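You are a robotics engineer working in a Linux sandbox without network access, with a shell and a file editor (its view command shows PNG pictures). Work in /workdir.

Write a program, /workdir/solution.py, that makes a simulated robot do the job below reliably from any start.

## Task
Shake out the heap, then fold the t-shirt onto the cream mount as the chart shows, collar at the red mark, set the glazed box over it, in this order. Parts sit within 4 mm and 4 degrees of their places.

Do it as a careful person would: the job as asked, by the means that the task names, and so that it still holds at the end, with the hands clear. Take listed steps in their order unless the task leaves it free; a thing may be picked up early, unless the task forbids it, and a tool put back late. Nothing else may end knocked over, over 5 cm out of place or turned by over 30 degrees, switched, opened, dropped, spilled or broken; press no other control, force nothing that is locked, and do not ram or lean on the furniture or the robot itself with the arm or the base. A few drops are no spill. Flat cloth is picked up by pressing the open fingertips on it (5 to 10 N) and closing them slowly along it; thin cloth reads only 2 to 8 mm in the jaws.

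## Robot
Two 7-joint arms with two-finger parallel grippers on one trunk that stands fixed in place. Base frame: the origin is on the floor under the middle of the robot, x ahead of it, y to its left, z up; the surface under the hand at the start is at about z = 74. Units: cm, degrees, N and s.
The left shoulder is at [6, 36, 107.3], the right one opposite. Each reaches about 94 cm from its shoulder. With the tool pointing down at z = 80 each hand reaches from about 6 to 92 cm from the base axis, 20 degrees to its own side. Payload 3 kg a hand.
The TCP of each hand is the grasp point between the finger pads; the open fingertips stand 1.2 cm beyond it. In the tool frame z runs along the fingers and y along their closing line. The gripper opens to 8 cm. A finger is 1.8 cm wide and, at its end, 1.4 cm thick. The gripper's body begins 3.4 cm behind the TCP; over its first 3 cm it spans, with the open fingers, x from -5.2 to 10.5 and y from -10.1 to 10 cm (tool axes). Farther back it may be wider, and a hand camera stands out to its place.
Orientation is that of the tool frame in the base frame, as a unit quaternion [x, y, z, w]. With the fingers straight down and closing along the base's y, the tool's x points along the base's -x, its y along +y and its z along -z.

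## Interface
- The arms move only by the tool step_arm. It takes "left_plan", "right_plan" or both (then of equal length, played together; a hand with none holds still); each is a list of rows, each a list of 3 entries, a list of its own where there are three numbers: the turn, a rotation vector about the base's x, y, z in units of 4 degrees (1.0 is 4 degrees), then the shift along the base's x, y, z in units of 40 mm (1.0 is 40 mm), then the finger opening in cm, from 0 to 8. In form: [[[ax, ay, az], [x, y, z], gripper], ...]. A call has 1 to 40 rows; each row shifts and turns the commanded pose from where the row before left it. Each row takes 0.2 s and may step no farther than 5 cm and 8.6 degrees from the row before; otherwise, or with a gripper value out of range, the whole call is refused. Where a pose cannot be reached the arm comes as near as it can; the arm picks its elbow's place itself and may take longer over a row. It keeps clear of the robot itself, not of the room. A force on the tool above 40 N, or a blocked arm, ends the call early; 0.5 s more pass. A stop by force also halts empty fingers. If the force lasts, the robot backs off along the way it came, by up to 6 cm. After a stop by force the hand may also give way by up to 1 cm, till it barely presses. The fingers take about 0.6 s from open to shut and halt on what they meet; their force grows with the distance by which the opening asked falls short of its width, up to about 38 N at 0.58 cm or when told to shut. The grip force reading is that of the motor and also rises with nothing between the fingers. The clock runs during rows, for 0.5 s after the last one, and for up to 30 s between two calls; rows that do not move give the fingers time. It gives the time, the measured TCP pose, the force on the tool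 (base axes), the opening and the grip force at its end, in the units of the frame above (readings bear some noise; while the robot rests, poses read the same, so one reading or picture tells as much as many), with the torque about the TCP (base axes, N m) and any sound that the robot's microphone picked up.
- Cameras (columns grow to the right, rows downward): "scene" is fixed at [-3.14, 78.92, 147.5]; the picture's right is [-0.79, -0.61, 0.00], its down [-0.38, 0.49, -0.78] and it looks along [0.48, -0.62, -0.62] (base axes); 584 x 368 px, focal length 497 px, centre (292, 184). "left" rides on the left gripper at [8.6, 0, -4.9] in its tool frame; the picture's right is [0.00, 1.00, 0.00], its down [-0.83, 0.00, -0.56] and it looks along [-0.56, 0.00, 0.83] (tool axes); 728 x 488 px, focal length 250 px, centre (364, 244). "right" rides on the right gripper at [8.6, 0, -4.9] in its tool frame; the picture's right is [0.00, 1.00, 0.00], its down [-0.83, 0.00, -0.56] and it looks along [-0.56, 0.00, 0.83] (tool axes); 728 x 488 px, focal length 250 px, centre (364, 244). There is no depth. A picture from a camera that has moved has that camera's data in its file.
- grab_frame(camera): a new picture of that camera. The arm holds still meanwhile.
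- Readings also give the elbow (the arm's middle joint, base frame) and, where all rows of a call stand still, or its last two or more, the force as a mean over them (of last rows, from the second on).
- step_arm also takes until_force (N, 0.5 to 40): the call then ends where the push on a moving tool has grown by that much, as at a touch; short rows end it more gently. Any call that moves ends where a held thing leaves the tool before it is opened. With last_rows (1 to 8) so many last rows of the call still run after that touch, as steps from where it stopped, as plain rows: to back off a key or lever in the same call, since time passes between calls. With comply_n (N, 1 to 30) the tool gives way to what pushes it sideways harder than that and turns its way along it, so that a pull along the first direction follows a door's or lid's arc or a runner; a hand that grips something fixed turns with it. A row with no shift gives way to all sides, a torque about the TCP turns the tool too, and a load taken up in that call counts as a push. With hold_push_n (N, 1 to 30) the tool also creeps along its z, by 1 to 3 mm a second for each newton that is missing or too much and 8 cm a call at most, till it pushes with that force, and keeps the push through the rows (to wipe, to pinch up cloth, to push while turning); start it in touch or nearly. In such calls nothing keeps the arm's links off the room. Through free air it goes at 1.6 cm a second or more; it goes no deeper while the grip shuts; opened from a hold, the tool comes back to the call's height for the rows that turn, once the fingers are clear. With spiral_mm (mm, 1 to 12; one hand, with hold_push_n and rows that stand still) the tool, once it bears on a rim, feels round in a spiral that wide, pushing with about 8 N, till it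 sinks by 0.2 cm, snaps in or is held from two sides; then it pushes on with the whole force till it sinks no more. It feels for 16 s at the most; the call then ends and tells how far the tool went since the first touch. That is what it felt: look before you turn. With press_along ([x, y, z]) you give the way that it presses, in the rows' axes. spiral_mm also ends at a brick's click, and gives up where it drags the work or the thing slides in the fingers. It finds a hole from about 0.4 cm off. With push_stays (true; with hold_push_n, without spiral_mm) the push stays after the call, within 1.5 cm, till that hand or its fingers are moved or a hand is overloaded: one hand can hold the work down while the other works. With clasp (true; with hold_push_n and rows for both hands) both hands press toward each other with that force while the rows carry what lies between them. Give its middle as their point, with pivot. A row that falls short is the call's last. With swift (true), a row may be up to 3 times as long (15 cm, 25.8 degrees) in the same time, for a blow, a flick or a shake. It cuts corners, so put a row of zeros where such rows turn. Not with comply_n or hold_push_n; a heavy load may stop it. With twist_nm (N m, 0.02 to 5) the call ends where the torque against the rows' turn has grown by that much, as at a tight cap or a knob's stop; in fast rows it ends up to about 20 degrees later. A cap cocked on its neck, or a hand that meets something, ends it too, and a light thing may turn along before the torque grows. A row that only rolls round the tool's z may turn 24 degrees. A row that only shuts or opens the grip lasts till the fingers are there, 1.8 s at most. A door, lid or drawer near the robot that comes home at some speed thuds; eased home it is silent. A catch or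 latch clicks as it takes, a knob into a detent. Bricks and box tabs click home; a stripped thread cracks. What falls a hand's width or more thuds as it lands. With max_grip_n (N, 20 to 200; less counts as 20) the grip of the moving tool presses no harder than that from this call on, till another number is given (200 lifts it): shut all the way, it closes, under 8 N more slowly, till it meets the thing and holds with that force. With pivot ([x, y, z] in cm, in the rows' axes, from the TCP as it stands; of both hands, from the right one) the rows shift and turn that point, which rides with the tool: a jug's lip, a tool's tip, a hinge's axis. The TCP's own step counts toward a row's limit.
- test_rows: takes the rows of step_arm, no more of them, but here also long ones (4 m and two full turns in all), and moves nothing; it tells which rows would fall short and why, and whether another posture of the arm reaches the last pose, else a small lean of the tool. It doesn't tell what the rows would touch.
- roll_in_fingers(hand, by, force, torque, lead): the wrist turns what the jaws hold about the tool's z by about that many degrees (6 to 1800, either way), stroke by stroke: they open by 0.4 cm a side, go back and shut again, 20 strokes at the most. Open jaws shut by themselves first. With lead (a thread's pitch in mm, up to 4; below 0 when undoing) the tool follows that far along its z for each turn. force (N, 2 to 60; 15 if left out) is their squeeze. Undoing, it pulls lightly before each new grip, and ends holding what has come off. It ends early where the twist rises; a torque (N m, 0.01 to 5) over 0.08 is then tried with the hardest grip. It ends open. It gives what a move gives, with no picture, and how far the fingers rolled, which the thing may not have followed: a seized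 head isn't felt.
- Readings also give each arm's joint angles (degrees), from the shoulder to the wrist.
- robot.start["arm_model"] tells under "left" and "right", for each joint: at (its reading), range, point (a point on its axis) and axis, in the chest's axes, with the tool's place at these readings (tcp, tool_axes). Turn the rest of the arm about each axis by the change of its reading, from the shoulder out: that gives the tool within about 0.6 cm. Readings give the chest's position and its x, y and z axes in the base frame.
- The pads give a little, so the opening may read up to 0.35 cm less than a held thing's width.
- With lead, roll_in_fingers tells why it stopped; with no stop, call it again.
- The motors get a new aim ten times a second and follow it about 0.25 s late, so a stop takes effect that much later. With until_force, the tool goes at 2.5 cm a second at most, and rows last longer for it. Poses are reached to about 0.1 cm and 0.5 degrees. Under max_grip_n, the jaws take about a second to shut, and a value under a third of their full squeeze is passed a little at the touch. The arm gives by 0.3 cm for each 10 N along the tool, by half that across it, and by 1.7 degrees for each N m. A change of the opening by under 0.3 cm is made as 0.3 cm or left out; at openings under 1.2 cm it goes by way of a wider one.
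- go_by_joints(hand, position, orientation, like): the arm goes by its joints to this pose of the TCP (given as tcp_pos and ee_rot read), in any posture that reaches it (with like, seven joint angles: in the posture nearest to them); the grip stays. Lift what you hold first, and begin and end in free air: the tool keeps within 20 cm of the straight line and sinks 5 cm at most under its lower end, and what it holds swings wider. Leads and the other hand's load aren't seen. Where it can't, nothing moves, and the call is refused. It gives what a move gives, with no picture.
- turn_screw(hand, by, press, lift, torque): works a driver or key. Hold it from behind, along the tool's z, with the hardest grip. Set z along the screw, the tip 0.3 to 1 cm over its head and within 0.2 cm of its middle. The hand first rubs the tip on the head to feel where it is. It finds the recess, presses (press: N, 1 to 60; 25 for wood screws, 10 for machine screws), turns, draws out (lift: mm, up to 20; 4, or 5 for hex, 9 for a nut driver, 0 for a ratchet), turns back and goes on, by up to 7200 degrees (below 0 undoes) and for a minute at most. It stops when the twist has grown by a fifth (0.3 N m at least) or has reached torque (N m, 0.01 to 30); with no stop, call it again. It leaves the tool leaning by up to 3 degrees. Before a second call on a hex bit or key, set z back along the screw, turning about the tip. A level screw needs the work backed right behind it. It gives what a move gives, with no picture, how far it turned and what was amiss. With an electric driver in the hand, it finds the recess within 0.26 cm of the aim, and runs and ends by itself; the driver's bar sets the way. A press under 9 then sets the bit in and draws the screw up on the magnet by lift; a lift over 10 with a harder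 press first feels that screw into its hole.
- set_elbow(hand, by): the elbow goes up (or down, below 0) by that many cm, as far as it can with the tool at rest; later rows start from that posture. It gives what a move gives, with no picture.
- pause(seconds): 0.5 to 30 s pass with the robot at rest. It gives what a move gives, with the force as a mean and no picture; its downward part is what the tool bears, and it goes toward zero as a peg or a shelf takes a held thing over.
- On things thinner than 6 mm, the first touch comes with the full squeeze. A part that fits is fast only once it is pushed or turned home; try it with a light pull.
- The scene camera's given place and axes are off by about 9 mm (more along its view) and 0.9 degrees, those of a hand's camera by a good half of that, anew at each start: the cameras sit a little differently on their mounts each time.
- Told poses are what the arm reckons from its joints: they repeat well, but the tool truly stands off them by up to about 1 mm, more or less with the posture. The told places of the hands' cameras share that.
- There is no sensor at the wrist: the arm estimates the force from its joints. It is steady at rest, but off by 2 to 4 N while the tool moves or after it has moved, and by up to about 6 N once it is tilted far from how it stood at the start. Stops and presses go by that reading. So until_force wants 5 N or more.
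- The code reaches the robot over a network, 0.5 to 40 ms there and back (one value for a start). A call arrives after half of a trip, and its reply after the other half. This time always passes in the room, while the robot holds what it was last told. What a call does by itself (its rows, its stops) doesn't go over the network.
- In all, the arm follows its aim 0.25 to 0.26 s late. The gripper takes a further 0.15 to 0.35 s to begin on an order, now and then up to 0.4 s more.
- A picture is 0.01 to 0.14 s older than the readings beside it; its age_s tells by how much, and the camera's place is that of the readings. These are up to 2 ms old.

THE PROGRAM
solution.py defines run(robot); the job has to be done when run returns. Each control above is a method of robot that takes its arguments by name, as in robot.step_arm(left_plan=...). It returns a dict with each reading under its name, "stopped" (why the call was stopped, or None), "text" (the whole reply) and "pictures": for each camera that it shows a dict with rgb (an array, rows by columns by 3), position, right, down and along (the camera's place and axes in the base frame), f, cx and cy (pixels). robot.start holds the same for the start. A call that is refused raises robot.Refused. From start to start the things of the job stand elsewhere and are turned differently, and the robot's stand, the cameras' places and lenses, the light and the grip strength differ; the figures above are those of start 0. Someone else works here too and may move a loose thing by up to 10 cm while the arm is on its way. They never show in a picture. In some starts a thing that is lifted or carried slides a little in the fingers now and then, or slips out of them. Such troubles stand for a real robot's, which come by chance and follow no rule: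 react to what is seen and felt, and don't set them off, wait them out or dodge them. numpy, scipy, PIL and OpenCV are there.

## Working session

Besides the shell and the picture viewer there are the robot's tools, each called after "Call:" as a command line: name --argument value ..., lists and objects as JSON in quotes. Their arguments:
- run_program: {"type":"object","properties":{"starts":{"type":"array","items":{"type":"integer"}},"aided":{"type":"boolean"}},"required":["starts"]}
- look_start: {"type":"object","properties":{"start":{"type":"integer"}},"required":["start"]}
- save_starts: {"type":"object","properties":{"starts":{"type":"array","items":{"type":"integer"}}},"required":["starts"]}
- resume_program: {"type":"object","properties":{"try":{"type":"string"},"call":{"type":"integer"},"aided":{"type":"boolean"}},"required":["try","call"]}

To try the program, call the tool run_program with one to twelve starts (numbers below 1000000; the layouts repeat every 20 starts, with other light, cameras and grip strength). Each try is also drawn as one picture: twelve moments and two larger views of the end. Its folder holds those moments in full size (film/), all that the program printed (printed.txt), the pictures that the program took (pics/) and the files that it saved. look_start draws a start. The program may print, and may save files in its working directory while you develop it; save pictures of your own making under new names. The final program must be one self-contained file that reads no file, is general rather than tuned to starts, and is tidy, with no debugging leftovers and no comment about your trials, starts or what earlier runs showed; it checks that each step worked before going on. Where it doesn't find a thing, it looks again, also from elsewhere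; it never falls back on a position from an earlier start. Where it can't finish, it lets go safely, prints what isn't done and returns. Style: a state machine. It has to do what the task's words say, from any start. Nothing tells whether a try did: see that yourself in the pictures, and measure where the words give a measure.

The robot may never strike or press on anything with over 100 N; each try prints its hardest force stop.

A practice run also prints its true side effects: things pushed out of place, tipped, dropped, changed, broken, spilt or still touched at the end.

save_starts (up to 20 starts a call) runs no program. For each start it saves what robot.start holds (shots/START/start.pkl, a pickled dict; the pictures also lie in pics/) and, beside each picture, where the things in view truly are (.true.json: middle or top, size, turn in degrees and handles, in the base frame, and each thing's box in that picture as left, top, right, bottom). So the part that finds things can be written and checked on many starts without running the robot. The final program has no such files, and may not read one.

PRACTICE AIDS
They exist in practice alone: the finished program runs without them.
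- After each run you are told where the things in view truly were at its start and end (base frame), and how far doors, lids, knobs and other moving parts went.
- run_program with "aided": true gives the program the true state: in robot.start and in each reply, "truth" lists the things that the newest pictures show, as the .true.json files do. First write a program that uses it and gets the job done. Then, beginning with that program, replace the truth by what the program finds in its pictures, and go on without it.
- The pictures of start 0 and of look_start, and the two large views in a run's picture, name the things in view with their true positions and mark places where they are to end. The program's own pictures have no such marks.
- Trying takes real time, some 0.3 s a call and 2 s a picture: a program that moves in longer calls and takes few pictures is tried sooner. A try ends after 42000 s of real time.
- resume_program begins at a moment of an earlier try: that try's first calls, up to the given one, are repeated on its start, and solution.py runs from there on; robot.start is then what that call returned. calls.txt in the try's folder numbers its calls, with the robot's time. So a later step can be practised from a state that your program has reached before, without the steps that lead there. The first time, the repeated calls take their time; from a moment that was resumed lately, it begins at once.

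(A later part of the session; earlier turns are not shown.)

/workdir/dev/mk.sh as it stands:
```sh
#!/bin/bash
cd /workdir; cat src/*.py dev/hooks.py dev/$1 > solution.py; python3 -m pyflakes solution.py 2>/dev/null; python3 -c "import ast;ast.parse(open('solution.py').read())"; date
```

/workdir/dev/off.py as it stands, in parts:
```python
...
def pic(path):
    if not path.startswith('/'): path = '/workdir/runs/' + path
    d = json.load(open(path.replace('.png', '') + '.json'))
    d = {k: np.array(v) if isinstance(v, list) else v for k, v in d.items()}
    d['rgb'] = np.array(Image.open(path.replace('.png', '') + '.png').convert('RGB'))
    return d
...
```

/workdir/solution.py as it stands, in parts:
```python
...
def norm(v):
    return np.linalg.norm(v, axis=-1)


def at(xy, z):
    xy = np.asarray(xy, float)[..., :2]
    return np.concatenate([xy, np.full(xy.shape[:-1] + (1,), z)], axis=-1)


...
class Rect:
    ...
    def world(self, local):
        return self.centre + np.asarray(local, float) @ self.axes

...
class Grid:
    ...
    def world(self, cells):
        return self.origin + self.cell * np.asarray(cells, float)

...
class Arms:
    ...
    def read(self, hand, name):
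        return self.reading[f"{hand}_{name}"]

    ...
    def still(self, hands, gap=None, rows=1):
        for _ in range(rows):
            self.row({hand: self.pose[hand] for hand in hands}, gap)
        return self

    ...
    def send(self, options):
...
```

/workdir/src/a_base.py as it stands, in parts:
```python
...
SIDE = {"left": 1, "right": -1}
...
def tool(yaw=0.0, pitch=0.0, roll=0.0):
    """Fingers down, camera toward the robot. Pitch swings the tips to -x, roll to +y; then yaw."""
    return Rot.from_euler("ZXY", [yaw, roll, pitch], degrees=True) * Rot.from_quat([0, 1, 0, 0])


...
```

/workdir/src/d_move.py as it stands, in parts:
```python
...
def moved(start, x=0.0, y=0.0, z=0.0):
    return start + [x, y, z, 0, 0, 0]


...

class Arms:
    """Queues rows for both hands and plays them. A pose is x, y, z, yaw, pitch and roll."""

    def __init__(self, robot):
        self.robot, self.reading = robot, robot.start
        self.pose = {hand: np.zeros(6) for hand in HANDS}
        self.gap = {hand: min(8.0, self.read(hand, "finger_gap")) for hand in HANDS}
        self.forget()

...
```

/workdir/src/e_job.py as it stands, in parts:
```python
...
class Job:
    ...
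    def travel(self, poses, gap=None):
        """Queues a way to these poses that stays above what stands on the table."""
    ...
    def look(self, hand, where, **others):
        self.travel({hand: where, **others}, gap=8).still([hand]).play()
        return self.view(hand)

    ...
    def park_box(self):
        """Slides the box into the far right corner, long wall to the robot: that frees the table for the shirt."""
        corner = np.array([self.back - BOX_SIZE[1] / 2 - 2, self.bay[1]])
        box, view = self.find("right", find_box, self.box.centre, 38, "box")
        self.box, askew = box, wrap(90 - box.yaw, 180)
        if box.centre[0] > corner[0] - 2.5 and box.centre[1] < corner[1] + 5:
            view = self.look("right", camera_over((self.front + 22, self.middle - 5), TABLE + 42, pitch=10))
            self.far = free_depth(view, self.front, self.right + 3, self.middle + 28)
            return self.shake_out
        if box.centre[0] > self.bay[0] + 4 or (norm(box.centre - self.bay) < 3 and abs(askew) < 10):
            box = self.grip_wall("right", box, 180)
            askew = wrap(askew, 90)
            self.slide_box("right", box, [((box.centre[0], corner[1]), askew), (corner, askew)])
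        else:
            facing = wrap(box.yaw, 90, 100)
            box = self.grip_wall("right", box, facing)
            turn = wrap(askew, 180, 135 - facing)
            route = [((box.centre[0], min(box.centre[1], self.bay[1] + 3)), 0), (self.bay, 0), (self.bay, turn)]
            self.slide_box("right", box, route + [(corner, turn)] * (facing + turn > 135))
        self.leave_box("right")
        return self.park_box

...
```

Call:
run_program --starts '[0,1,46,48,52,53,54,55,56,57,58,59]' --aided true

```text
start 0: the program crashed; ended at 27 s after 23 calls; force stops 0; side effects: ks cover is still touched; picture: runs/010_start0/film.png
truly, at the start (base frame, cm): baby t-shirt middle [45.0, 25.0, 77.1], its own corners (two of the hem, then the upper outer ends) [[41.8, 22.7, 74.1], [40.0, 29.7, 74.1], [41.1, 31.1, 74.1], [51.4, 20.1, 74.1]], the middle of its top edge [45.3, 29.2, 77.8], 21% lying open; glazed box middle [49.3, -11.6, 77.5], turned -11.0 degrees; cream mount middle [44.0, 58.5, 75.0], turned -90.0 degrees; folding chart middle [68.3, 25.2, 87.3], turned -90.0 degrees; box frame back middle [44.0, 58.5, 74.4], turned -90.0 degrees
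truly, at the end (base frame, cm): baby t-shirt middle [45.0, 25.0, 77.1], its own corners (two of the hem, then the upper outer ends) [[41.8, 22.7, 74.1], [40.0, 29.7, 74.1], [41.1, 31.1, 74.1], [51.4, 20.1, 74.1]], the middle of its top edge [45.3, 29.2, 77.8], 21% lying open; glazed box middle [49.3, -11.6, 77.5], turned -11.0 degrees; cream mount middle [44.0, 58.5, 75.0], turned -90.0 degrees; box frame back middle [44.0, 58.5, 74.4], turned -90.0 degrees; folding chart middle [68.3, 25.2, 87.3], turned -90.0 degrees; card tray middle [69.6, 70.5, 76.7], turned 88.0 degrees
t=19.4 w=37 survey done
Traceback (most recent call last):
  File "solution.py", line 636, in run
    name, state = state.__name__, state()
                                  ~~~~~^^
  File "solution.py", line 501, in park_box
    self.slide_box("right", box, route + [(corner, turn)] * (facing + turn > 135))
                                         ~~~~~~~~~~~~~~~~~^~~~~~~~~~~~~~~~~~~~~~~
TypeError: can't multiply sequence by non-int of type 'numpy.bool'

start 1: the program crashed; ended at 27 s after 23 calls; force stops 0; side effects: ks cover is still touched; picture: runs/010_start1/film.png
truly, at the start (base frame, cm): baby t-shirt middle [44.9, 26.0, 77.2], its own corners (two of the hem, then the upper outer ends) [[49.8, 29.3, 74.2], [45.7, 28.4, 74.2], [36.9, 31.5, 74.5], [48.1, 17.3, 74.1]], the middle of its top edge [36.6, 21.5, 75.0], 24% lying open; glazed box middle [43.1, -3.3, 77.5], turned -22.0 degrees; cream mount middle [44.0, 58.5, 75.0], turned -90.0 degrees; box frame back middle [44.0, 58.5, 74.4], turned -90.0 degrees; folding chart middle [72.2, 22.3, 87.3], turned -93.0 degrees
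truly, at the end (base frame, cm): baby t-shirt middle [44.9, 26.0, 77.2], its own corners (two of the hem, then the upper outer ends) [[49.8, 29.3, 74.2], [45.7, 28.4, 74.2], [36.9, 31.5, 74.5], [48.1, 17.3, 74.1]], the middle of its top edge [36.6, 21.5, 75.0], 24% lying open; glazed box middle [43.1, -3.4, 77.5], turned -22.0 degrees; cream mount middle [44.0, 58.5, 75.0], turned -90.0 degrees; box frame back middle [44.0, 58.5, 74.4], turned -90.0 degrees; folding chart middle [72.2, 22.3, 87.3], turned -93.0 degrees; card tray middle [71.7, 63.0, 76.7], turned 82.0 degrees
t=20.0 w=40 survey done
Traceback (most recent call last):
  File "solution.py", line 636, in run
    name, state = state.__name__, state()
                                  ~~~~~^^
  File "solution.py", line 501, in park_box
    self.slide_box("right", box, route + [(corner, turn)] * (facing + turn > 135))
                                         ~~~~~~~~~~~~~~~~~^~~~~~~~~~~~~~~~~~~~~~~
TypeError: can't multiply sequence by non-int of type 'numpy.bool'

start 46: the program crashed; ended at 27 s after 23 calls; force stops 0; side effects: ks cover is still touched; picture: runs/010_start46/film.png
truly, at the start (base frame, cm): baby t-shirt middle [45.1, 24.0, 77.2], its own corners (two of the hem, then the upper outer ends) [[40.2, 20.8, 74.2], [44.3, 21.6, 74.2], [53.1, 18.6, 74.5], [41.9, 32.7, 74.1]], the middle of its top edge [53.4, 28.6, 75.0], 24% lying open; glazed box middle [42.6, -6.3, 77.5], turned 58.0 degrees; cream mount middle [44.0, 58.5, 75.0], turned -90.0 degrees; box frame back middle [44.0, 58.5, 74.4], turned -90.0 degrees; folding chart middle [72.5, 24.9, 87.3], turned -90.0 degrees; card tray middle [69.7, 63.6, 76.7], turned 90.0 degrees
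truly, at the end (base frame, cm): baby t-shirt middle [45.1, 24.0, 77.2], its own corners (two of the hem, then the upper outer ends) [[40.2, 20.8, 74.2], [44.3, 21.6, 74.2], [53.1, 18.6, 74.5], [41.9, 32.7, 74.1]], the middle of its top edge [53.4, 28.6, 75.0], 24% lying open; glazed box middle [42.6, -6.3, 77.5], turned 58.0 degrees; cream mount middle [44.0, 58.5, 75.0], turned -90.0 degrees; box frame back middle [44.0, 58.5, 74.4], turned -90.0 degrees; folding chart middle [72.5, 24.9, 87.3], turned -90.0 degrees; card tray middle [69.7, 63.6, 76.7], turned 90.0 degrees
t=19.7 w=37 survey done
Traceback (most recent call last):
  File "solution.py", line 636, in run
    name, state = state.__name__, state()
                                  ~~~~~^^
  File "solution.py", line 501, in park_box
    self.slide_box("right", box, route + [(corner, turn)] * (facing + turn > 135))
                                         ~~~~~~~~~~~~~~~~~^~~~~~~~~~~~~~~~~~~~~~~
TypeError: can't multiply sequence by non-int of type 'numpy.bool'

start 48: the program ran to its end; ended at 19 s after 19 calls; force stops 0; side effects: none; picture: runs/010_start48/film.png
truly, at the start (base frame, cm): baby t-shirt middle [55.1, 35.0, 77.1], its own corners (two of the hem, then the upper outer ends) [[58.2, 37.3, 74.1], [60.0, 30.3, 74.1], [58.9, 28.9, 74.1], [48.6, 39.9, 74.1]], the middle of its top edge [54.7, 30.8, 77.8], 21% lying open; glazed box middle [52.3, 9.5, 77.5], turned -157.0 degrees; cream mount middle [54.0, 68.5, 75.0], turned -90.0 degrees; box frame back middle [54.0, 68.5, 74.4], turned -90.0 degrees
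truly, at the end (base frame, cm): baby t-shirt middle [55.1, 35.0, 77.1], its own corners (two of the hem, then the upper outer ends) [[58.2, 37.3, 74.1], [60.0, 30.3, 74.1], [58.9, 28.9, 74.1], [48.6, 39.9, 74.1]], the middle of its top edge [54.7, 30.8, 77.8], 21% lying open; glazed box middle [52.3, 9.5, 77.5], turned -157.0 degrees; cream mount middle [54.0, 68.5, 75.0], turned -90.0 degrees; box frame back middle [54.0, 68.5, 74.4], turned -90.0 degrees; card tray middle [82.4, 73.6, 76.7], turned 83.0 degrees; folding chart middle [82.7, 35.8, 87.3], turned -91.0 degrees
t=18.9 w=35 TROUBLE survey a hand did not reach its place l [56.6, 76.0, 98.8, -0.1, 22.3, -0.0] F[-1.1, 1.6, 0.7] g7.99/0 | r [56.8, 15.6, 98.6, 78.3, 21.9, 0.1] F[-1.2, 0.7, 0.6] g7.99/0

start 52: the program crashed; ended at 25 s after 23 calls; force stops 0; side effects: ks cover is still touched; picture: runs/010_start52/film.png
truly, at the start (base frame, cm): baby t-shirt middle [50.0, 25.1, 77.1], its own corners (two of the hem, then the upper outer ends) [[53.2, 27.3, 74.1], [55.0, 20.4, 74.1], [53.9, 18.9, 74.1], [43.6, 29.9, 74.1]], the middle of its top edge [49.7, 20.8, 77.8], 21% lying open; glazed box middle [48.2, -10.9, 77.5], turned 93.0 degrees; cream mount middle [49.0, 58.5, 75.0], turned -90.0 degrees; box frame back middle [49.0, 58.5, 74.4], turned -90.0 degrees; folding chart middle [76.2, 19.3, 87.3], turned -87.0 degrees
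truly, at the end (base frame, cm): baby t-shirt middle [50.0, 25.1, 77.1], its own corners (two of the hem, then the upper outer ends) [[53.2, 27.3, 74.1], [55.0, 20.4, 74.1], [53.9, 18.9, 74.1], [43.6, 29.9, 74.1]], the middle of its top edge [49.7, 20.8, 77.8], 21% lying open; glazed box middle [48.2, -11.0, 77.5], turned 93.0 degrees; cream mount middle [49.0, 58.5, 75.0], turned -90.0 degrees; box frame back middle [49.0, 58.5, 74.4], turned -90.0 degrees; folding chart middle [76.2, 19.3, 87.3], turned -87.0 degrees; card tray middle [77.1, 58.7, 76.7], turned 87.0 degrees
t=17.4 w=37 survey done
Traceback (most recent call last):
  File "solution.py", line 636, in run
    name, state = state.__name__, state()
                                  ~~~~~^^
  File "solution.py", line 501, in park_box
    self.slide_box("right", box, route + [(corner, turn)] * (facing + turn > 135))
                                         ~~~~~~~~~~~~~~~~~^~~~~~~~~~~~~~~~~~~~~~~
TypeError: can't multiply sequence by non-int of type 'numpy.bool'

start 53: the program crashed; ended at 25 s after 23 calls; force stops 0; side effects: ks cover is still touched; picture: runs/010_start53/film.png
truly, at the start (base frame, cm): baby t-shirt middle [54.9, 26.0, 77.2], its own corners (two of the hem, then the upper outer ends) [[59.8, 29.2, 74.2], [55.7, 28.4, 74.2], [46.9, 31.4, 74.5], [58.1, 17.3, 74.1]], the middle of its top edge [46.6, 21.4, 75.0], 24% lying open; glazed box middle [53.2, -1.1, 77.5], turned 67.0 degrees; folding chart middle [81.9, 22.3, 87.3], turned -86.0 degrees; cream mount middle [54.0, 58.5, 75.0], turned -90.0 degrees; box frame back middle [54.0, 58.5, 74.4], turned -90.0 degrees
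truly, at the end (base frame, cm): baby t-shirt middle [54.9, 26.0, 77.2], its own corners (two of the hem, then the upper outer ends) [[59.8, 29.2, 74.2], [55.7, 28.4, 74.2], [46.9, 31.4, 74.5], [58.1, 17.3, 74.1]], the middle of its top edge [46.6, 21.4, 75.0], 24% lying open; glazed box middle [53.2, -1.1, 77.5], turned 67.0 degrees; cream mount middle [54.0, 58.5, 75.0], turned -90.0 degrees; box frame back middle [54.0, 58.5, 74.4], turned -90.0 degrees; folding chart middle [81.9, 22.3, 87.3], turned -86.0 degrees; card tray middle [81.8, 59.4, 76.7], turned 89.0 degrees
t=17.9 w=37 survey done
Traceback (most recent call last):
  File "solution.py", line 636, in run
    name, state = state.__name__, state()
                                  ~~~~~^^
  File "solution.py", line 501, in park_box
    self.slide_box("right", box, route + [(corner, turn)] * (facing + turn > 135))
                                         ~~~~~~~~~~~~~~~~~^~~~~~~~~~~~~~~~~~~~~~~
TypeError: can't multiply sequence by non-int of type 'numpy.bool'

start 54: the program crashed; ended at 26 s after 23 calls; force stops 0; side effects: ks cover is still touched; picture: runs/010_start54/film.png
truly, at the start (base frame, cm): baby t-shirt middle [50.0, 30.0, 77.1], its own corners (two of the hem, then the upper outer ends) [[46.8, 27.7, 74.1], [45.0, 34.7, 74.1], [46.1, 36.1, 74.1], [56.4, 25.1, 74.1]], the middle of its top edge [50.3, 34.2, 77.8], 21% lying open; glazed box middle [50.3, 1.8, 77.5], turned -5.0 degrees; cream mount middle [49.0, 63.5, 75.0], turned -90.0 degrees; box frame back middle [49.0, 63.5, 74.4], turned -90.0 degrees; folding chart middle [75.3, 31.3, 87.3], turned -94.0 degrees
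truly, at the end (base frame, cm): baby t-shirt middle [50.0, 30.0, 77.1], its own corners (two of the hem, then the upper outer ends) [[46.8, 27.7, 74.1], [45.0, 34.7, 74.1], [46.1, 36.1, 74.1], [56.4, 25.1, 74.1]], the middle of its top edge [50.3, 34.2, 77.8], 21% lying open; glazed box middle [50.2, 1.6, 77.5], turned -5.0 degrees; cream mount middle [49.0, 63.5, 75.0], turned -90.0 degrees; box frame back middle [49.0, 63.5, 74.4], turned -90.0 degrees; folding chart middle [75.3, 31.3, 87.3], turned -94.0 degrees; card tray middle [76.5, 72.1, 76.7], turned 89.0 degrees
t=18.8 w=36 survey done
Traceback (most recent call last):
  File "solution.py", line 636, in run
    name, state = state.__name__, state()
                                  ~~~~~^^
  File "solution.py", line 501, in park_box
    self.slide_box("right", box, route + [(corner, turn)] * (facing + turn > 135))
                                         ~~~~~~~~~~~~~~~~~^~~~~~~~~~~~~~~~~~~~~~~
TypeError: can't multiply sequence by non-int of type 'numpy.bool'

start 55: the program crashed; ended at 27 s after 23 calls; force stops 0; side effects: ks cover is still touched; picture: runs/010_start55/film.png
truly, at the start (base frame, cm): baby t-shirt middle [45.0, 25.0, 77.1], its own corners (two of the hem, then the upper outer ends) [[41.8, 22.7, 74.1], [40.0, 29.7, 74.1], [41.1, 31.1, 74.1], [51.4, 20.1, 74.1]], the middle of its top edge [45.3, 29.2, 77.8], 21% lying open; glazed box middle [46.9, -6.5, 77.5], turned -98.0 degrees; cream mount middle [44.0, 58.5, 75.0], turned -90.0 degrees; box frame back middle [44.0, 58.5, 74.4], turned -90.0 degrees; folding chart middle [73.5, 25.0, 87.3], turned -90.0 degrees; card tray middle [71.0, 68.9, 76.7], turned 91.0 degrees
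truly, at the end (base frame, cm): baby t-shirt middle [45.0, 25.0, 77.1], its own corners (two of the hem, then the upper outer ends) [[41.8, 22.7, 74.1], [40.0, 29.7, 74.1], [41.1, 31.1, 74.1], [51.4, 20.1, 74.1]], the middle of its top edge [45.3, 29.2, 77.8], 21% lying open; glazed box middle [46.9, -6.6, 77.5], turned -98.0 degrees; cream mount middle [44.0, 58.5, 75.0], turned -90.0 degrees; box frame back middle [44.0, 58.5, 74.4], turned -90.0 degrees; folding chart middle [73.5, 25.0, 87.3], turned -90.0 degrees; card tray middle [71.0, 68.9, 76.7], turned 91.0 degrees
t=19.3 w=39 survey done
Traceback (most recent call last):
  File "solution.py", line 636, in run
    name, state = state.__name__, state()
                                  ~~~~~^^
  File "solution.py", line 501, in park_box
    self.slide_box("right", box, route + [(corner, turn)] * (facing + turn > 135))
                                         ~~~~~~~~~~~~~~~~~^~~~~~~~~~~~~~~~~~~~~~~
TypeError: can't multiply sequence by non-int of type 'numpy.bool'

start 56: the program crashed; ended at 26 s after 23 calls; force stops 0; side effects: ks cover is still touched; picture: runs/010_start56/film.png
truly, at the start (base frame, cm): baby t-shirt middle [44.9, 36.0, 77.2], its own corners (two of the hem, then the upper outer ends) [[49.8, 39.2, 74.2], [45.7, 38.4, 74.2], [36.9, 41.4, 74.5], [48.1, 27.3, 74.1]], the middle of its top edge [36.6, 31.4, 75.0], 24% lying open; glazed box middle [47.3, 9.8, 77.5], turned 95.0 degrees; folding chart middle [73.1, 35.3, 87.3], turned -89.0 degrees; cream mount middle [44.0, 68.5, 75.0], turned -90.0 degrees; box frame back middle [44.0, 68.5, 74.4], turned -90.0 degrees
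truly, at the end (base frame, cm): baby t-shirt middle [44.9, 36.0, 77.2], its own corners (two of the hem, then the upper outer ends) [[49.8, 39.2, 74.2], [45.7, 38.4, 74.2], [36.9, 41.4, 74.5], [48.1, 27.3, 74.1]], the middle of its top edge [36.6, 31.4, 75.0], 24% lying open; glazed box middle [47.3, 9.9, 77.5], turned 95.0 degrees; cream mount middle [44.0, 68.5, 75.0], turned -90.0 degrees; box frame back middle [44.0, 68.5, 74.4], turned -90.0 degrees; folding chart middle [73.1, 35.3, 87.3], turned -89.0 degrees; card tray middle [71.5, 72.6, 76.7], turned 97.0 degrees
t=19.2 w=36 survey done
Traceback (most recent call last):
  File "solution.py", line 636, in run
    name, state = state.__name__, state()
                                  ~~~~~^^
  File "solution.py", line 501, in park_box
    self.slide_box("right", box, route + [(corner, turn)] * (facing + turn > 135))
                                         ~~~~~~~~~~~~~~~~~^~~~~~~~~~~~~~~~~~~~~~~
TypeError: can't multiply sequence by non-int of type 'numpy.bool'

start 57: the program crashed; ended at 25 s after 23 calls; force stops 0; side effects: ks cover is still touched; picture: runs/010_start57/film.png
truly, at the start (base frame, cm): baby t-shirt middle [45.0, 25.1, 77.1], its own corners (two of the hem, then the upper outer ends) [[48.2, 27.3, 74.1], [50.0, 20.4, 74.1], [48.9, 18.9, 74.1], [38.6, 29.9, 74.1]], the middle of its top edge [44.7, 20.8, 77.8], 21% lying open; glazed box middle [40.1, 1.5, 77.5], turned -17.0 degrees; cream mount middle [44.0, 58.5, 75.0], turned -90.0 degrees; box frame back middle [44.0, 58.5, 74.4], turned -90.0 degrees; folding chart middle [69.1, 21.1, 87.3], turned -91.0 degrees; card tray middle [72.9, 62.0, 76.7], turned 86.0 degrees
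truly, at the end (base frame, cm): baby t-shirt middle [45.0, 25.1, 77.1], its own corners (two of the hem, then the upper outer ends) [[48.2, 27.3, 74.1], [50.0, 20.4, 74.1], [48.9, 18.9, 74.1], [38.6, 29.9, 74.1]], the middle of its top edge [44.7, 20.8, 77.8], 21% lying open; glazed box middle [40.1, 1.4, 77.5], turned -17.0 degrees; cream mount middle [44.0, 58.5, 75.0], turned -90.0 degrees; box frame back middle [44.0, 58.5, 74.4], turned -90.0 degrees; folding chart middle [69.1, 21.1, 87.3], turned -91.0 degrees; card tray middle [72.9, 62.0, 76.7], turned 86.0 degrees
t=18.2 w=38 survey done
Traceback (most recent call last):
  File "solution.py", line 636, in run
    name, state = state.__name__, state()
                                  ~~~~~^^
  File "solution.py", line 501, in park_box
    self.slide_box("right", box, route + [(corner, turn)] * (facing + turn > 135))
                                         ~~~~~~~~~~~~~~~~~^~~~~~~~~~~~~~~~~~~~~~~
TypeError: can't multiply sequence by non-int of type 'numpy.bool'

start 58: the program crashed; ended at 26 s after 23 calls; force stops 0; side effects: ks cover is still touched; picture: runs/010_start58/film.png
truly, at the start (base frame, cm): baby t-shirt middle [50.1, 29.0, 77.2], its own corners (two of the hem, then the upper outer ends) [[45.2, 25.8, 74.2], [49.3, 26.6, 74.2], [58.1, 23.6, 74.5], [46.9, 37.7, 74.1]], the middle of its top edge [58.4, 33.6, 75.0], 24% lying open; glazed box middle [49.0, -3.8, 77.5], turned 32.0 degrees; cream mount middle [49.0, 63.5, 75.0], turned -90.0 degrees; box frame back middle [49.0, 63.5, 74.4], turned -90.0 degrees; folding chart middle [76.6, 31.1, 87.3], turned -89.0 degrees
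truly, at the end (base frame, cm): baby t-shirt middle [50.1, 29.0, 77.2], its own corners (two of the hem, then the upper outer ends) [[45.2, 25.8, 74.2], [49.3, 26.6, 74.2], [58.1, 23.6, 74.5], [46.9, 37.7, 74.1]], the middle of its top edge [58.4, 33.6, 75.0], 24% lying open; glazed box middle [48.9, -3.8, 77.5], turned 32.0 degrees; cream mount middle [49.0, 63.5, 75.0], turned -90.0 degrees; box frame back middle [49.0, 63.5, 74.4], turned -90.0 degrees; card tray middle [76.3, 68.6, 76.7], turned 88.0 degrees; folding chart middle [76.6, 31.1, 87.3], turned -89.0 degrees
t=19.2 w=39 survey done
Traceback (most recent call last):
  File "solution.py", line 636, in run
    name, state = state.__name__, state()
                                  ~~~~~^^
  File "solution.py", line 501, in park_box
    self.slide_box("right", box, route + [(corner, turn)] * (facing + turn > 135))
                                         ~~~~~~~~~~~~~~~~~^~~~~~~~~~~~~~~~~~~~~~~
TypeError: can't multiply sequence by non-int of type 'numpy.bool'

start 59: the program crashed; ended at 27 s after 23 calls; force stops 0; side effects: ks cover is still touched; picture: runs/010_start59/film.png
truly, at the start (base frame, cm): baby t-shirt middle [50.0, 25.0, 77.1], its own corners (two of the hem, then the upper outer ends) [[46.8, 22.7, 74.1], [45.0, 29.7, 74.1], [46.1, 31.1, 74.1], [56.4, 20.1, 74.1]], the middle of its top edge [50.3, 29.2, 77.8], 21% lying open; glazed box middle [48.9, -5.0, 77.5], turned -125.0 degrees; folding chart middle [77.4, 26.0, 87.3], turned -88.0 degrees; cream mount middle [49.0, 58.5, 75.0], turned -90.0 degrees; box frame back middle [49.0, 58.5, 74.4], turned -90.0 degrees
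truly, at the end (base frame, cm): baby t-shirt middle [50.0, 25.0, 77.1], its own corners (two of the hem, then the upper outer ends) [[46.8, 22.7, 74.1], [45.0, 29.7, 74.1], [46.1, 31.1, 74.1], [56.4, 20.1, 74.1]], the middle of its top edge [50.3, 29.2, 77.8], 21% lying open; glazed box middle [48.9, -5.0, 77.5], turned -125.0 degrees; cream mount middle [49.0, 58.5, 75.0], turned -90.0 degrees; box frame back middle [49.0, 58.5, 74.4], turned -90.0 degrees; card tray middle [75.1, 64.7, 76.7], turned 95.0 degrees; folding chart middle [77.4, 26.0, 87.3], turned -88.0 degrees
t=19.5 w=36 survey done
Traceback (most recent call last):
  File "solution.py", line 636, in run
    name, state = state.__name__, state()
                                  ~~~~~^^
  File "solution.py", line 501, in park_box
    self.slide_box("right", box, route + [(corner, turn)] * (facing + turn > 135))
                                         ~~~~~~~~~~~~~~~~~^~~~~~~~~~~~~~~~~~~~~~~
TypeError: can't multiply sequence by non-int of type 'numpy.bool'
```

```bash
which gcc cc g++ clang tcc rustc go; python3 -V; python3 -m pip list 2>/dev/null | head -40; nproc; free -g | head -2
```

```text
Python 3.13.15
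2
               total        used        free      shared  buff/cache   available
Mem:               3           0           3           0           0           3which: no gcc in (/usr/local/sbin:/usr/local/bin:/usr/sbin:/usr/bin:/sbin:/bin)
which: no cc in (/usr/local/sbin:/usr/local/bin:/usr/sbin:/usr/bin:/sbin:/bin)
which: no g++ in (/usr/local/sbin:/usr/local/bin:/usr/sbin:/usr/bin:/sbin:/bin)
which: no clang in (/usr/local/sbin:/usr/local/bin:/usr/sbin:/usr/bin:/sbin:/bin)
which: no tcc in (/usr/local/sbin:/usr/local/bin:/usr/sbin:/usr/bin:/sbin:/bin)
which: no rustc in (/usr/local/sbin:/usr/local/bin:/usr/sbin:/usr/bin:/sbin:/bin)
which: no go in (/usr/local/sbin:/usr/local/bin:/usr/sbin:/usr/bin:/sbin:/bin)
```

```bash
cd /workdir; cat > dev/mock.py <<'E'
"""Offline stand-in: kinematic hands, a PBD shirt, a painted world. For logic checks only."""
import sys, os, pickle, json, math, time
import numpy as np, cv2
from PIL import Image
from scipy.spatial import Delaunay
from scipy.spatial.transform import Rotation as Rot
from off import truth as load_truth
H = ('left', 'right'); SH = {'left': np.array([6, 36, 107.3]), 'right': np.array([6, -36, 107.3])}
HALF = [(0, 0), (12.3, 0), (12.3, 9), (11.8, 18.5), (14.4, 16.8), (19.2, 22.6), (12.3, 29), (4.2, 33), (0, 32)]
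OUT = np.array(HALF + [(-u, v) for u, v in HALF[-2:0:-1]], np.float32)
def inside(poly, p): return cv2.pointPolygonTest(poly, (float(p[0]), float(p[1])), True)

class Cloth:
    def __init__(self):
        pts = []
        for a, b in zip(OUT, np.roll(OUT, -1, 0)):
            n = max(1, round(np.linalg.norm(b - a) / 2)); pts += [a + (b - a) * k / n for k in range(n)]
        pts += [(u + (j % 2), v) for j, v in enumerate(np.arange(1.8, 33, 1.75)) for u in np.arange(-20, 20, 2.0) if inside(OUT, (u + (j % 2), v)) > 1.1]
        self.uv = np.array(pts, float)
        self.tri = np.array([t for t in Delaunay(self.uv).simplices if inside(OUT, self.uv[t].mean(0)) > 0.05])
        E = {}
        for t in self.tri:
            for k in range(3): E.setdefault(tuple(sorted((t[k], t[(k + 1) % 3]))), []).append(t[(k + 2) % 3])
        self.groups = self.colour(list(E)); self.bend = np.array([v for v in E.values() if len(v) == 2])
        self.bl = np.linalg.norm(self.uv[self.bend[:, 0]] - self.uv[self.bend[:, 1]], axis=1)
        self.x = np.c_[self.uv, np.full(len(self.uv), 74.1)]; self.v = np.zeros_like(self.x); self.air = np.zeros(len(self.x)); self.pins = {}; self.awake = 0; self.t = 0
        near = lambda p: int(np.linalg.norm(self.uv - p, axis=1).argmin())
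        self.marks = [near(p) for p in ((-12.3, 0), (12.3, 0), (-19.2, 22.6), (19.2, 22.6), (0, 32))]
    def colour(self, E):
        G = []
        for e in E:
            for g, used in G:
                if e[0] not in used and e[1] not in used: g.append(e); used |= set(e); break
            else: G.append(([e], set(e)))
        return [(np.array(g)[:, 0], np.array(g)[:, 1], np.linalg.norm(self.uv[np.array(g)[:, 0]] - self.uv[np.array(g)[:, 1]], axis=1)) for g, _ in G]
    def step(self, dt, frames, floor):
        self.t += dt
        x0 = self.x; x = x0 + (self.v * 0.97 + [0, 0, -981 * dt]) * dt; fz = floor(x0) + 0.1
        push = np.zeros(len(x))
        for it in range(3):
            d = x[self.bend[:, 1]] - x[self.bend[:, 0]]; L = np.sqrt((d * d).sum(1)) + 1e-6; c = d * (0.006 * (1 - self.bl / L))[:, None]
            np.add.at(x, self.bend[:, 0], c); np.add.at(x, self.bend[:, 1], -c)
            for a, b, l in self.groups:
                d = x[b] - x[a]; k = 1 - l / (np.sqrt((d * d).sum(1)) + 1e-6); c = d * (np.where(k > 0, 0.5, 0.2) * k)[:, None]; x[a] += c; x[b] -= c
            for h, (idx, off, tether) in self.pins.items():
                p, R = frames[h]; d = x - p; L = np.sqrt((d * d).sum(1)) + 1e-6; x = p + d * np.minimum(1, tether / L)[:, None]; x[idx] = p + off @ R.T
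            pen = np.maximum(fz - x[:, 2], 0); push += pen; x[:, 2] += pen
            d = x[:, :2] - x0[:, :2]; L = np.sqrt((d * d).sum(1)) + 1e-9; x[:, :2] -= d * np.minimum(1, 0.8 * pen / L)[:, None]
        self.v = (x - x0) / dt; self.x = x; self.air[x[:, 2] > fz + 0.8] = self.t
    def pinch(self, h, p, R, width):
        l = (self.x - p) @ R
        idx = np.where((abs(l[:, 0]) < 1.4) & (abs(l[:, 1]) < width / 2 + 1.0) & (l[:, 2] > -1.5) & (l[:, 2] < 2.2))[0]
        if not len(idx): return 0
        off = l[idx] * [1, 0.1, 0] + np.c_[np.zeros((len(idx), 2)), np.minimum(1.0, abs(l[idx, 1]) - width / 2 + 1.0)]
        self.pins[h] = (idx, off, np.linalg.norm(self.uv[:, None] - self.uv[idx], axis=2).min(1) * 1.02 + 1.6); return min(0.3 + 0.05 * len(idx), 1.0)

class Mock:
    class Refused(Exception): pass
    def __init__(self, s, out=None, flat=None):
        self.start = pickle.load(open(f'/workdir/shots/{s % 20}/start.pkl', 'rb')); self.rng = rng = np.random.default_rng(s); self.out = out
        T = load_truth(s); self.m = m = np.array(T['cream mount']['centre']); self.t = 0.0; self.calls = 0; self.awake_t = 0
        self.chart = np.array(T['folding chart']['centre'] if 'folding chart' in T else m + [26, -35, 12])[:2]
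        b = T.get('glazed box') or {'centre': m + [0, -63, 0], 'yaw': 20}
        self.box = [np.array([*b['centre'][:2], 74.0]), Rot.from_euler('z', b['yaw'] + 90, degrees=True)]; self.held = None
        self.p = {h: np.array(self.start[h + '_tcp_pos']) for h in H}; self.r = {h: Rot.from_quat(self.start[h + '_ee_rot']) for h in H}
        self.g = {h: 8.0 for h in H}; self.wide = dict(self.g); self.thick = {h: 0 for h in H}; self.said = set()
        self.c = c = Cloth()
        if flat is not None: c.x = flat(c.uv, m); return
        R = Rot.random(random_state=s).as_matrix(); p0 = m + [1, -33, 35]; i = rng.integers(len(c.x)); c.x = (c.x - c.x[i]) @ R.T + p0
        c.pins['x'] = (np.array([i]), np.zeros((1, 3)), np.linalg.norm(c.uv - c.uv[i], axis=1))
        for k in range(400):
            if k == 340: c.pins.clear()
            f = max(0, k - 120) / 220
            c.step(0.01, {'x': (p0 + [5 * math.cos(9 * f), 5 * math.sin(9 * f), -33 * min(f, 1)], np.eye(3))}, self.floor)
        c.x[:, :2] += m[:2] + [1, -33] - c.x[:, :2].mean(0)
    def floor(self, x):
        d = abs(x[:, :2] - self.m[:2])
        return np.where((d < [11, 9.5]).all(1), 75.5, np.where((x[:, 0] < self.m[0] - 21) & (x[:, 2] < 73) | (x[:, 0] < self.m[0] - 21.5), 40, 74.0))
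    def truth(self):
        c = self.c; b = self.box; k = c.x[c.marks].round(1).tolist()
        return [{'name': 'cream mount', 'centre': self.m.tolist(), 'yaw': -90}, {'name': 'folding chart', 'centre': [*self.chart, 87.3], 'yaw': -90},
                {'name': 'glazed box', 'centre': (b[0] + b[1].apply([0, 0, 3.5])).round(2).tolist(), 'yaw': round(b[1].as_euler('ZXY', degrees=True)[0] - 90, 1), 'tilt': 0},
                {'name': 'baby t-shirt', 'centre': c.x.mean(0).round(1).tolist(), 'own_corners': k[:4], 'neck': k[4], 'lies_open': 0, 'top_z': round(c.x[:, 2].max(), 1)}]
    def state(self, text=''):
        d = {'stopped': None, 'text': text, 'time': self.t, 'pictures': {}}
        for h in H:
            d.update({h + '_tcp_pos': self.p[h].round(2).tolist(), h + '_ee_rot': self.r[h].as_quat().tolist(), h + '_contact_force': [0, 0, 0], h + '_moment': [0, 0, 0],
                      h + '_finger_gap': max(self.g[h], self.thick[h]), h + '_finger_force': 0, h + '_joint angles': [0] * 7})
        return d
    def warn(self, kind, *a):
        if (kind, self.calls) not in self.said: self.said.add((kind, self.calls)); print('      MOCK', self.calls, kind, *a)
    def body(self, h, p, r):
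        loc = [(x, y, z) for x in (-5.2, 3, 10.5) for y in (-10, -5, 0, 5, 10) for z in (-3.4, -6.4) if abs(y) < 6 or x < 4] + [(5.5 * math.cos(a), 5.5 * math.sin(a), z) for a in np.arange(8) * 0.785 for z in (-12, -20, -27)]
        return p + r.apply(loc)
    def problems(self, P, R):
        out = []
        for h in H:
            F = np.linalg.norm(P[h] - R[h].apply([0, 0, 20.7]) - SH[h])
            if F > 78: out.append(f'{h} out of reach {P[h].round(0)}')
        if np.linalg.norm((P['left'] + R['left'].apply([0, 0, -20.7]) - P['right'] - R['right'].apply([0, 0, -20.7]))) < 11: out.append('wrists meet')
        for h, o in (H, H[::-1]):
            l = R[o].inv().apply(self.body(h, P[h], R[h]) - P[o])
            if ((l[:, 0] > -5.2) & (l[:, 0] < np.where(abs(l[:, 1]) < 5, 10.5, 3.5)) & (abs(l[:, 1]) < 10) & (l[:, 2] < -3) & (l[:, 2] > -11)).any(): out.append(f'hands meet {P[h].round(0)} {P[o].round(0)}'); break
        return out
    def check(self):
        for t in self.problems(self.p, self.r): self.warn(t.split('[')[0], t)
        for h in H:
            B = np.vstack([self.body(h, self.p[h], self.r[h]), self.p[h] + self.r[h].apply([[0, y * (self.g[h] / 2 + 1.4), 1.1] for y in (-1, 1)])]); d = B[:, :2] - self.chart; where = self.p[h].round(1)
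            if ((abs(d[:, 1]) < 21) & (abs(d[:, 0]) < 9.65 * (100.5 - B[:, 2]) / 26.5)).any(): self.warn(h + ' hits chart', where)
            if (B[:, 2] < 73.7).any() or (B[:, 0] > self.m[0] + 41).any(): self.warn(h + ' hits table/wall', where)
            l = self.box[1].inv().apply(B[:-2] - self.box[0])
            if ((abs(l[:, :2]) < [12.4, 10.9]).all(1) & (l[:, 2] < 7) & (l[:, 2] > 0)).any(): self.warn(h + ' hits box', where)
            if self.held and self.held[0] == h:
                F = np.linalg.norm(self.p[h] - self.r[h].apply([0, 0, 20.7]) - SH[h])
                if F < 38: self.warn(h + ' elbow folds with box', where, round(F, 1))
                C = self.box[0] + self.box[1].apply([(x, y, 0) for x in np.linspace(-12.4, 12.4, 7) for y in np.linspace(-10.9, 10.9, 7)])
                if ((abs(C[:, :2] - self.chart) < [9.65, 21]).all(1)).any(): self.warn('box hits chart', self.box[0].round(1))
    def parse(self, plans, swift):
        assert plans and len({len(p) for p in plans.values()}) == 1 and 1 <= len(next(iter(plans.values()))) <= 40
        for p in plans.values():
            json.dumps(p)
            for a, s, g in p:
                k = 3 if swift else 1
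                assert np.linalg.norm(a) * 4 <= 8.6 * k and np.linalg.norm(s) * 4 <= 5 * k and 0 <= g <= 8, (a, s, g)
    def test_rows(self, left_plan=None, right_plan=None):
        P, R, bad = dict(self.p), dict(self.r), []
        for i in range(len(left_plan or right_plan)):
            for h, p in zip(H, (left_plan, right_plan)):
                if p: P[h] = P[h] + 4 * np.array(p[i][1]); R[h] = Rot.from_rotvec(4 * np.array(p[i][0]), degrees=True) * R[h]
            bad += self.problems(P, R)
        return {'text': f'rows would fall short {bad[0]}' if bad else 'every row is in reach', 'stopped': None}
    def advance(self, seconds, P0=None, R0=None):
        c = self.c; n = round(seconds / 0.01); self.t += seconds
        if c.pins: c.awake = 0.8
        if c.awake <= 0: return
        self.awake_t += seconds; c.awake -= seconds; P0 = P0 or self.p; R0 = R0 or self.r
        M = {h: (Rot.from_rotvec(np.outer(np.arange(1, n + 1) / n, (self.r[h] * R0[h].inv()).as_rotvec())) * R0[h]).as_matrix() for h in c.pins}
        for k in range(n): c.step(0.01, {h: (P0[h] + (self.p[h] - P0[h]) * (k + 1) / n, M[h][k]) for h in c.pins}, self.floor)
    def step_arm(self, left_plan=None, right_plan=None, swift=False, hold_push_n=None, **kw):
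        plans = {h: p for h, p in zip(H, (left_plan, right_plan)) if p}; self.parse(plans, swift); self.calls += 1
        assert not (swift and hold_push_n)
        if hold_push_n:
            for h in plans: self.p[h] = self.p[h] + self.r[h].apply([0, 0, self.p[h][2] - self.floor(self.p[h][None])[0] - 1.25]); self.t += 2
        for i in range(len(next(iter(plans.values())))):
            P0, R0 = dict(self.p), dict(self.r)
            for h, p in plans.items():
                a, s, g = p[i]; self.p[h] = self.p[h] + 4 * np.array(s); self.r[h] = Rot.from_rotvec(4 * np.array(a), degrees=True) * self.r[h]
                if g >= self.g[h] or self.p[h][2] > 79 and g > 0: self.wide[h] = g if g > 0 else self.wide[h]
                if g == 0 and self.g[h] > 0:
                    l = self.box[1].inv().apply(self.p[h] - self.box[0]); e = (abs(l[:2]) - [11.8, 10.3])
                    if abs(l[2] - 7.2) < 0.5 and abs(e.max()) < 1.2: self.held = (h, self.r[h].inv().apply(self.box[0] - self.p[h]), self.r[h].inv() * self.box[1]); self.thick[h] = 1.2
                    else: self.thick[h] = self.c.pinch(h, self.p[h], self.r[h].as_matrix(), self.wide[h])
                if g > 1 and self.thick[h]:
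                    self.thick[h] = 0; self.c.pins.pop(h, None); self.c.awake = 0.8
                    if self.held and self.held[0] == h: self.held = None
                self.g[h] = g
                if self.held and self.held[0] == h: self.box = [self.p[h] + self.r[h].apply(self.held[1]), self.r[h] * self.held[2]]
            self.advance(0.2, P0, R0); self.check()
        self.advance(0.5)
        return self.state()
    def pause(self, seconds):
        self.advance(seconds); return self.state()
    def grab_frame(self, camera):
        self.calls += 1
        if camera == 'scene': pic = dict(self.start['pictures']['scene'])
        else:
            r = self.r[camera]; pic = dict(position=self.p[camera] + r.apply([8.6, 0, -4.9]), right=r.apply([0, 1, 0]), down=r.apply([-0.829, 0, -0.559]), along=r.apply([-0.559, 0, 0.829]), f=250.2, cx=364, cy=244, age_s=0.05)
        pic['rgb'] = self.render(pic)
        if self.out:
            Image.fromarray(pic['rgb']).save(f'{self.out}/pics/{self.calls:03d}_{camera}.png', compress_level=1)
            json.dump({k: np.asarray(v).tolist() for k, v in pic.items() if k != 'rgb'}, open(f'{self.out}/pics/{self.calls:03d}_{camera}.json', 'w'))
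        return {'stopped': None, 'truth': self.truth(), 'pictures': {camera: pic}}
    def render(self, pic):
        S = 2; im = np.full((int(pic['cy']) * 2 * S, int(pic['cx']) * 2 * S, 3), 95, np.uint8); A = np.array([pic['right'], pic['down'], pic['along']]); m = self.m
        def poly(P, col):
            l = (np.asarray(P, float) - pic['position']) @ A.T
            if (l[:, 2] < 1).any():
                o = []
                for a, b in zip(l, np.roll(l, -1, 0)):
                    if a[2] >= 1: o.append(a)
                    if (a[2] >= 1) != (b[2] >= 1): o.append(a + (b - a) * (1 - a[2]) / (b[2] - a[2]))
                if len(o) < 3: return
                l = np.array(o)
            cv2.fillPoly(im, [np.round((S * (pic['f'] * l[:, :2] / l[:, 2:] + [pic['cx'], pic['cy']]) - 0.5) * 16).astype(np.int32)], [int(v) for v in col], shift=4)
        rect = lambda x0, x1, y0, y1, z: np.array([(x0, y0, z), (x1, y0, z), (x1, y1, z), (x0, y1, z)])
        poly(rect(-21, 40, -90, 30, -1) + m, (180, 148, 102)); poly(rect(-12.6, 12.6, -11.1, 11.1, -0.1) + m, (70, 48, 40)); poly(rect(-11, 11, -9.5, 9.5, 0.5) + m, (205, 192, 162))
        poly(np.array([(8.6, -0.9, 0.5), (8.6, 0.9, 0.5), (10.2, 0, 0.5)]) + m, (190, 40, 35))
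        cx, cy = self.chart; poly(rect(cx - 9.65, cx + 9.65, cy - 21, cy + 21, 74), (120, 120, 115)); poly([(cx - 9.65, cy - 21, 74), (cx - 9.65, cy + 21, 74), (cx, cy + 21, 100.5), (cx, cy - 21, 100.5)], (205, 203, 195))
        for y in (-14, 0, 14): poly([(cx - 9.65 + z * 0.364, cy + y + dy, 74 + z) for z, dy in ((3.5, -2), (3.5, 2), (9, 2), (9, -2))], (200, 160, 45))
        c = self.c; X = c.x[c.tri]; n = np.cross(X[:, 1] - X[:, 0], X[:, 2] - X[:, 0]); n /= np.linalg.norm(n, axis=1)[:, None] + 1e-9
        facing = ((pic['position'] - X.mean(1)) * n).sum(1) > 0; star = np.linalg.norm(c.uv[c.tri].mean(1) - (0, 22), axis=1) < 2.3
        for k in np.argsort(-np.linalg.norm(X.mean(1) - pic['position'], axis=1) * 0.02 + np.round(X[:, :, 2].mean(1) / 1.5) + 0.001 * c.air[c.tri].max(1)):
            poly(X[k], np.array((70, 90, 150) if star[k] and facing[k] else (172, 135, 52)) * (0.6 + 0.4 * abs(n[k, 2])))
        B = lambda P: self.box[0] + self.box[1].apply(P); O, I = rect(-12.4, 12.4, -10.9, 10.9, 7), rect(-11.2, 11.2, -9.7, 9.7, 7)
        for R_ in (I, O):
            for k in range(4): poly(B([R_[k], R_[k - 1], R_[k - 1] - [0, 0, 7], R_[k] - [0, 0, 7]]), (140, 138, 125))
        for k in range(4): poly(B([O[k], O[k - 1], I[k - 1], I[k]]), (215, 213, 205))
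        for h in H:
            W = lambda P: self.p[h] + self.r[h].apply(P); g = max(self.g[h], self.thick[h]) / 2
            for s in (-1, 1):
                poly(W([(0.9, s * (g + 0.7), -1), (0.9, s * (g + 2), -1), (0.9, s * 7.5, -4), (0.9, s * 5.5, -4)]), (150, 155, 160))
                for y in (g, g + 1.4): poly(W([(-0.9, s * y, -1), (0.9, s * y, -1), (0.9, s * y, 1.2), (-0.9, s * y, 1.2)]), (35, 35, 35))
                poly(W([(0.9, s * g, -1), (0.9, s * (g + 1.4), -1), (0.9, s * (g + 1.4), 1.2), (0.9, s * g, 1.2)]), (40, 40, 40))
            if np.linalg.norm(pic['position'] - self.p[h]) > 11:
                for z in (-4, -8, -12): poly(W(rect(-3, 3, -10, 10, z)), (200, 200, 200))
        im = cv2.resize(im, None, fx=1 / S, fy=1 / S, interpolation=cv2.INTER_AREA)
        return np.clip(im + self.rng.normal(0, 1.5, im.shape), 0, 255).astype(np.uint8)

def play(s, flat=None):
    import runpy, shutil
    out = f'/workdir/runs/mock_start{s}'; shutil.rmtree(out, ignore_errors=True); os.makedirs(out + '/pics'); os.chdir(out)
    M = Mock(s, out, flat); M.start['truth'] = M.truth(); t = time.time()
    runpy.run_path('/workdir/solution.py')['run'](M)
    print('== mock', s, 'sim %.0f s, awake %.0f s, real %.0f s, calls %d' % (M.t, M.awake_t, time.time() - t, M.calls), M.truth()[2]['centre'], M.truth()[2]['yaw'], M.m)
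    return M

if __name__ == '__main__':
    for s in sys.argv[1:]: play(int(s))
E
python3 - <<'E'
s=open('/workdir/src/e_job.py').read()
s=s.replace("route + [(corner, turn)] * (facing + turn > 135))","route + [(corner, turn)] if facing + turn > 135 else route)")
s=s.replace("""        self.travel({hand: where, **others}, gap=8).still([hand]).play()
""","""        self.travel({hand: where, **others}, gap=8).still([hand]).send({})
""")
open('/workdir/src/e_job.py','w').write(s)
E
dev/mk.sh exp_b2.py; python3 dev/mock.py 0 46 48 57 2>&1 | cut -c1-220
```

```text
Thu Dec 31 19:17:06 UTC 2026
t=16.1 w=1 survey done
t=25.1 w=1 park_box done
t=35.1 w=2 park_box done
t=38.3 w=2 park_box done
t=38.3 w=2 mount err [0.01 0.01] 0.02 box err [-0.01  0.01] fix [-0.  -0.1  0.  -0.1  0.  -0. ] [-0.  -0.  -0.  -0.   0.   0.1]
t=38.3 w=2 table -20.5 -89.5 39.5 far 14.8 true 14.6 box [ 26.6 -77.4]
t=77.8 w=3 shake_out done
t=92.2 w=3 fetch_box done
t=124.4 w=4 set_box done
   seated? [44.02 58.42] 0.1 [82.05 81.84 82.02 81.81]
t=127.7 w=4 check_box done
== mock 0 sim 128 s, awake 9 s, real 5 s, calls 109 [44.03, 58.46, 78.46] -89.9 [44.  58.5 75. ]
t=16.3 w=1 survey done
t=30.7 w=1 park_box done
t=33.9 w=2 park_box done
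t=33.9 w=2 mount err [0.   0.01] 0.03 box err [0.   0.01] fix [-0.  -0.1  0.  -0.1  0.  -0. ] [-0.  0. -0.  0.  0. -0.]
t=33.9 w=2 table -20.5 -89.5 40.0 far 16.2 true 16.4 box [ 27.1 -77.5]
t=41.6 w=2 shake_out done
t=56.0 w=3 fetch_box done
t=88.2 w=4 set_box done
   seated? [44.01 58.41] 0.04 [82.03 81.85 81.97 81.79]
t=91.5 w=4 check_box done
== mock 46 sim 92 s, awake 8 s, real 4 s, calls 59 [44.03, 58.44, 78.46] -270.0 [44.  58.5 75. ]
      MOCK 14 right out of reach  right out of reach [58. 16. 98.]
      MOCK 16 right out of reach  right out of reach [57. 16. 99.]
t=16.3 w=1 survey done
      MOCK 18 right out of reach  right out of reach [ 57.  13. 104.]
      MOCK 20 right out of reach  right out of reach [50. 18. 91.]
t=27.1 w=1 park_box done
t=37.1 w=2 park_box done
t=40.1 w=2 park_box done
t=40.1 w=2 mount err [ 0.01 -0.01] -0.11 box err [0.03 0.  ] fix [-0.   0.1 -0.   0.1  0.   0.1] [ 0.   0.  -0.   0.1 -0.   0. ]
t=40.1 w=2 table -20.5 -89.5 39.5 far 15.8 true 19.0 box [ 26.7 -77.5]
      MOCK 38 left out of reach  left out of reach [ 71.  76. 106.]
t=47.4 w=3 shake_out done
t=61.4 w=3 fetch_box done
t=93.6 w=4 set_box done
   seated? [54.05 68.46] -0.18 [82.06 81.84 82.11 81.89]
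t=96.9 w=5 check_box done
== mock 48 sim 97 s, awake 9 s, real 5 s, calls 67 [54.01, 68.49, 78.46] 89.9 [54.  68.5 75. ]
t=16.3 w=1 survey done
      MOCK 24 right hits chart [57.  -7.7 81.2]
t=26.9 w=1 park_box done
t=36.9 w=2 park_box done
t=40.1 w=2 park_box done
t=40.1 w=2 mount err [0.01 0.01] 0.02 box err [-0.01 -0.  ] fix [-0.  -0.1  0.  -0.1  0.  -0. ] [-0.   0.1  0.   0.1  0.   0. ]
t=40.1 w=2 table -20.5 -89.5 39.5 far 15.2 true 15.4 box [ 26.6 -77.5]
t=47.8 w=3 shake_out done
t=62.0 w=3 fetch_box done
t=94.2 w=4 set_box done
   seated? [44.01 58.42] 0.05 [82.03 81.87 82.   81.84]
t=97.5 w=4 check_box done
== mock 57 sim 98 s, awake 9 s, real 5 s, calls 67 [44.03, 58.46, 78.46] -89.9 [44.  58.5 75. ]
```

```bash
cd /workdir; python3 - <<'E'
s=open('/workdir/src/e_job.py').read()
s=s.replace("""            route = [((box.centre[0], min(box.centre[1], self.bay[1] + 3)), 0), (self.bay, 0), (self.bay, turn)]
""","""            clear, square = (box.centre[0], min(box.centre[1], self.bay[1] + 3)), max(0, 90 - facing)
            route = [(clear, 0), (clear, square), (self.bay, square), (self.bay, turn)]
""")
s=s.replace("self.travel({hand: where, **others}, gap=8)","self.travel({hand: within_reach(hand, where), **others}, gap=8)")
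open('/workdir/src/e_job.py','w').write(s)
s=open('/workdir/src/d_move.py').read()
s=s.replace('''class Arms:''','''def within_reach(hand, wish):
    """The pose, drawn toward the shoulder where the arm would be stretched."""
    out = wish[:3] - tool(*wish[3:]).apply([0, 0, 20.7]) - (6, 36 * SIDE[hand], 107.3)
    return moved(wish, *(out[:2] * min(0.0, math.sqrt(76 ** 2 - out[2] ** 2) / norm(out[:2]) - 1)))


class Arms:''')
open('/workdir/src/d_move.py','w').write(s)
E
dev/mk.sh exp_b2.py; python3 dev/mock.py 1 48 52 53 54 55 56 57 58 59 2>&1 | grep -E "MOCK|TROU|==|Error" | cut -c1-220
```

```text
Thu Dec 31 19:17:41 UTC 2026
== mock 1 sim 129 s, awake 9 s, real 5 s, calls 109 [44.03, 58.46, 78.46] -90.0 [44.  58.5 75. ]
      MOCK 20 right out of reach  right out of reach [50. 17. 91.]
      MOCK 38 left out of reach  left out of reach [ 71.  76. 106.]
== mock 48 sim 97 s, awake 9 s, real 5 s, calls 67 [54.02, 68.49, 78.46] 89.9 [54.  68.5 75. ]
      MOCK 30 left out of reach  left out of reach [ 76.  66. 105.]
== mock 52 sim 90 s, awake 8 s, real 4 s, calls 59 [49.03, 58.5, 78.46] 89.9 [49.  58.5 75. ]
      MOCK 30 left out of reach  left out of reach [ 76.  67. 105.]
== mock 53 sim 91 s, awake 8 s, real 4 s, calls 59 [54.06, 58.45, 78.46] 90.0 [54.  58.5 75. ]
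      MOCK 38 left out of reach  left out of reach [ 76.  72. 105.]
== mock 54 sim 97 s, awake 9 s, real 5 s, calls 67 [49.02, 63.48, 78.46] -90.0 [49.  63.5 75. ]
== mock 55 sim 90 s, awake 8 s, real 4 s, calls 59 [44.04, 58.47, 78.46] -89.9 [44.  58.5 75. ]
KeyError: 'cream mount'
```

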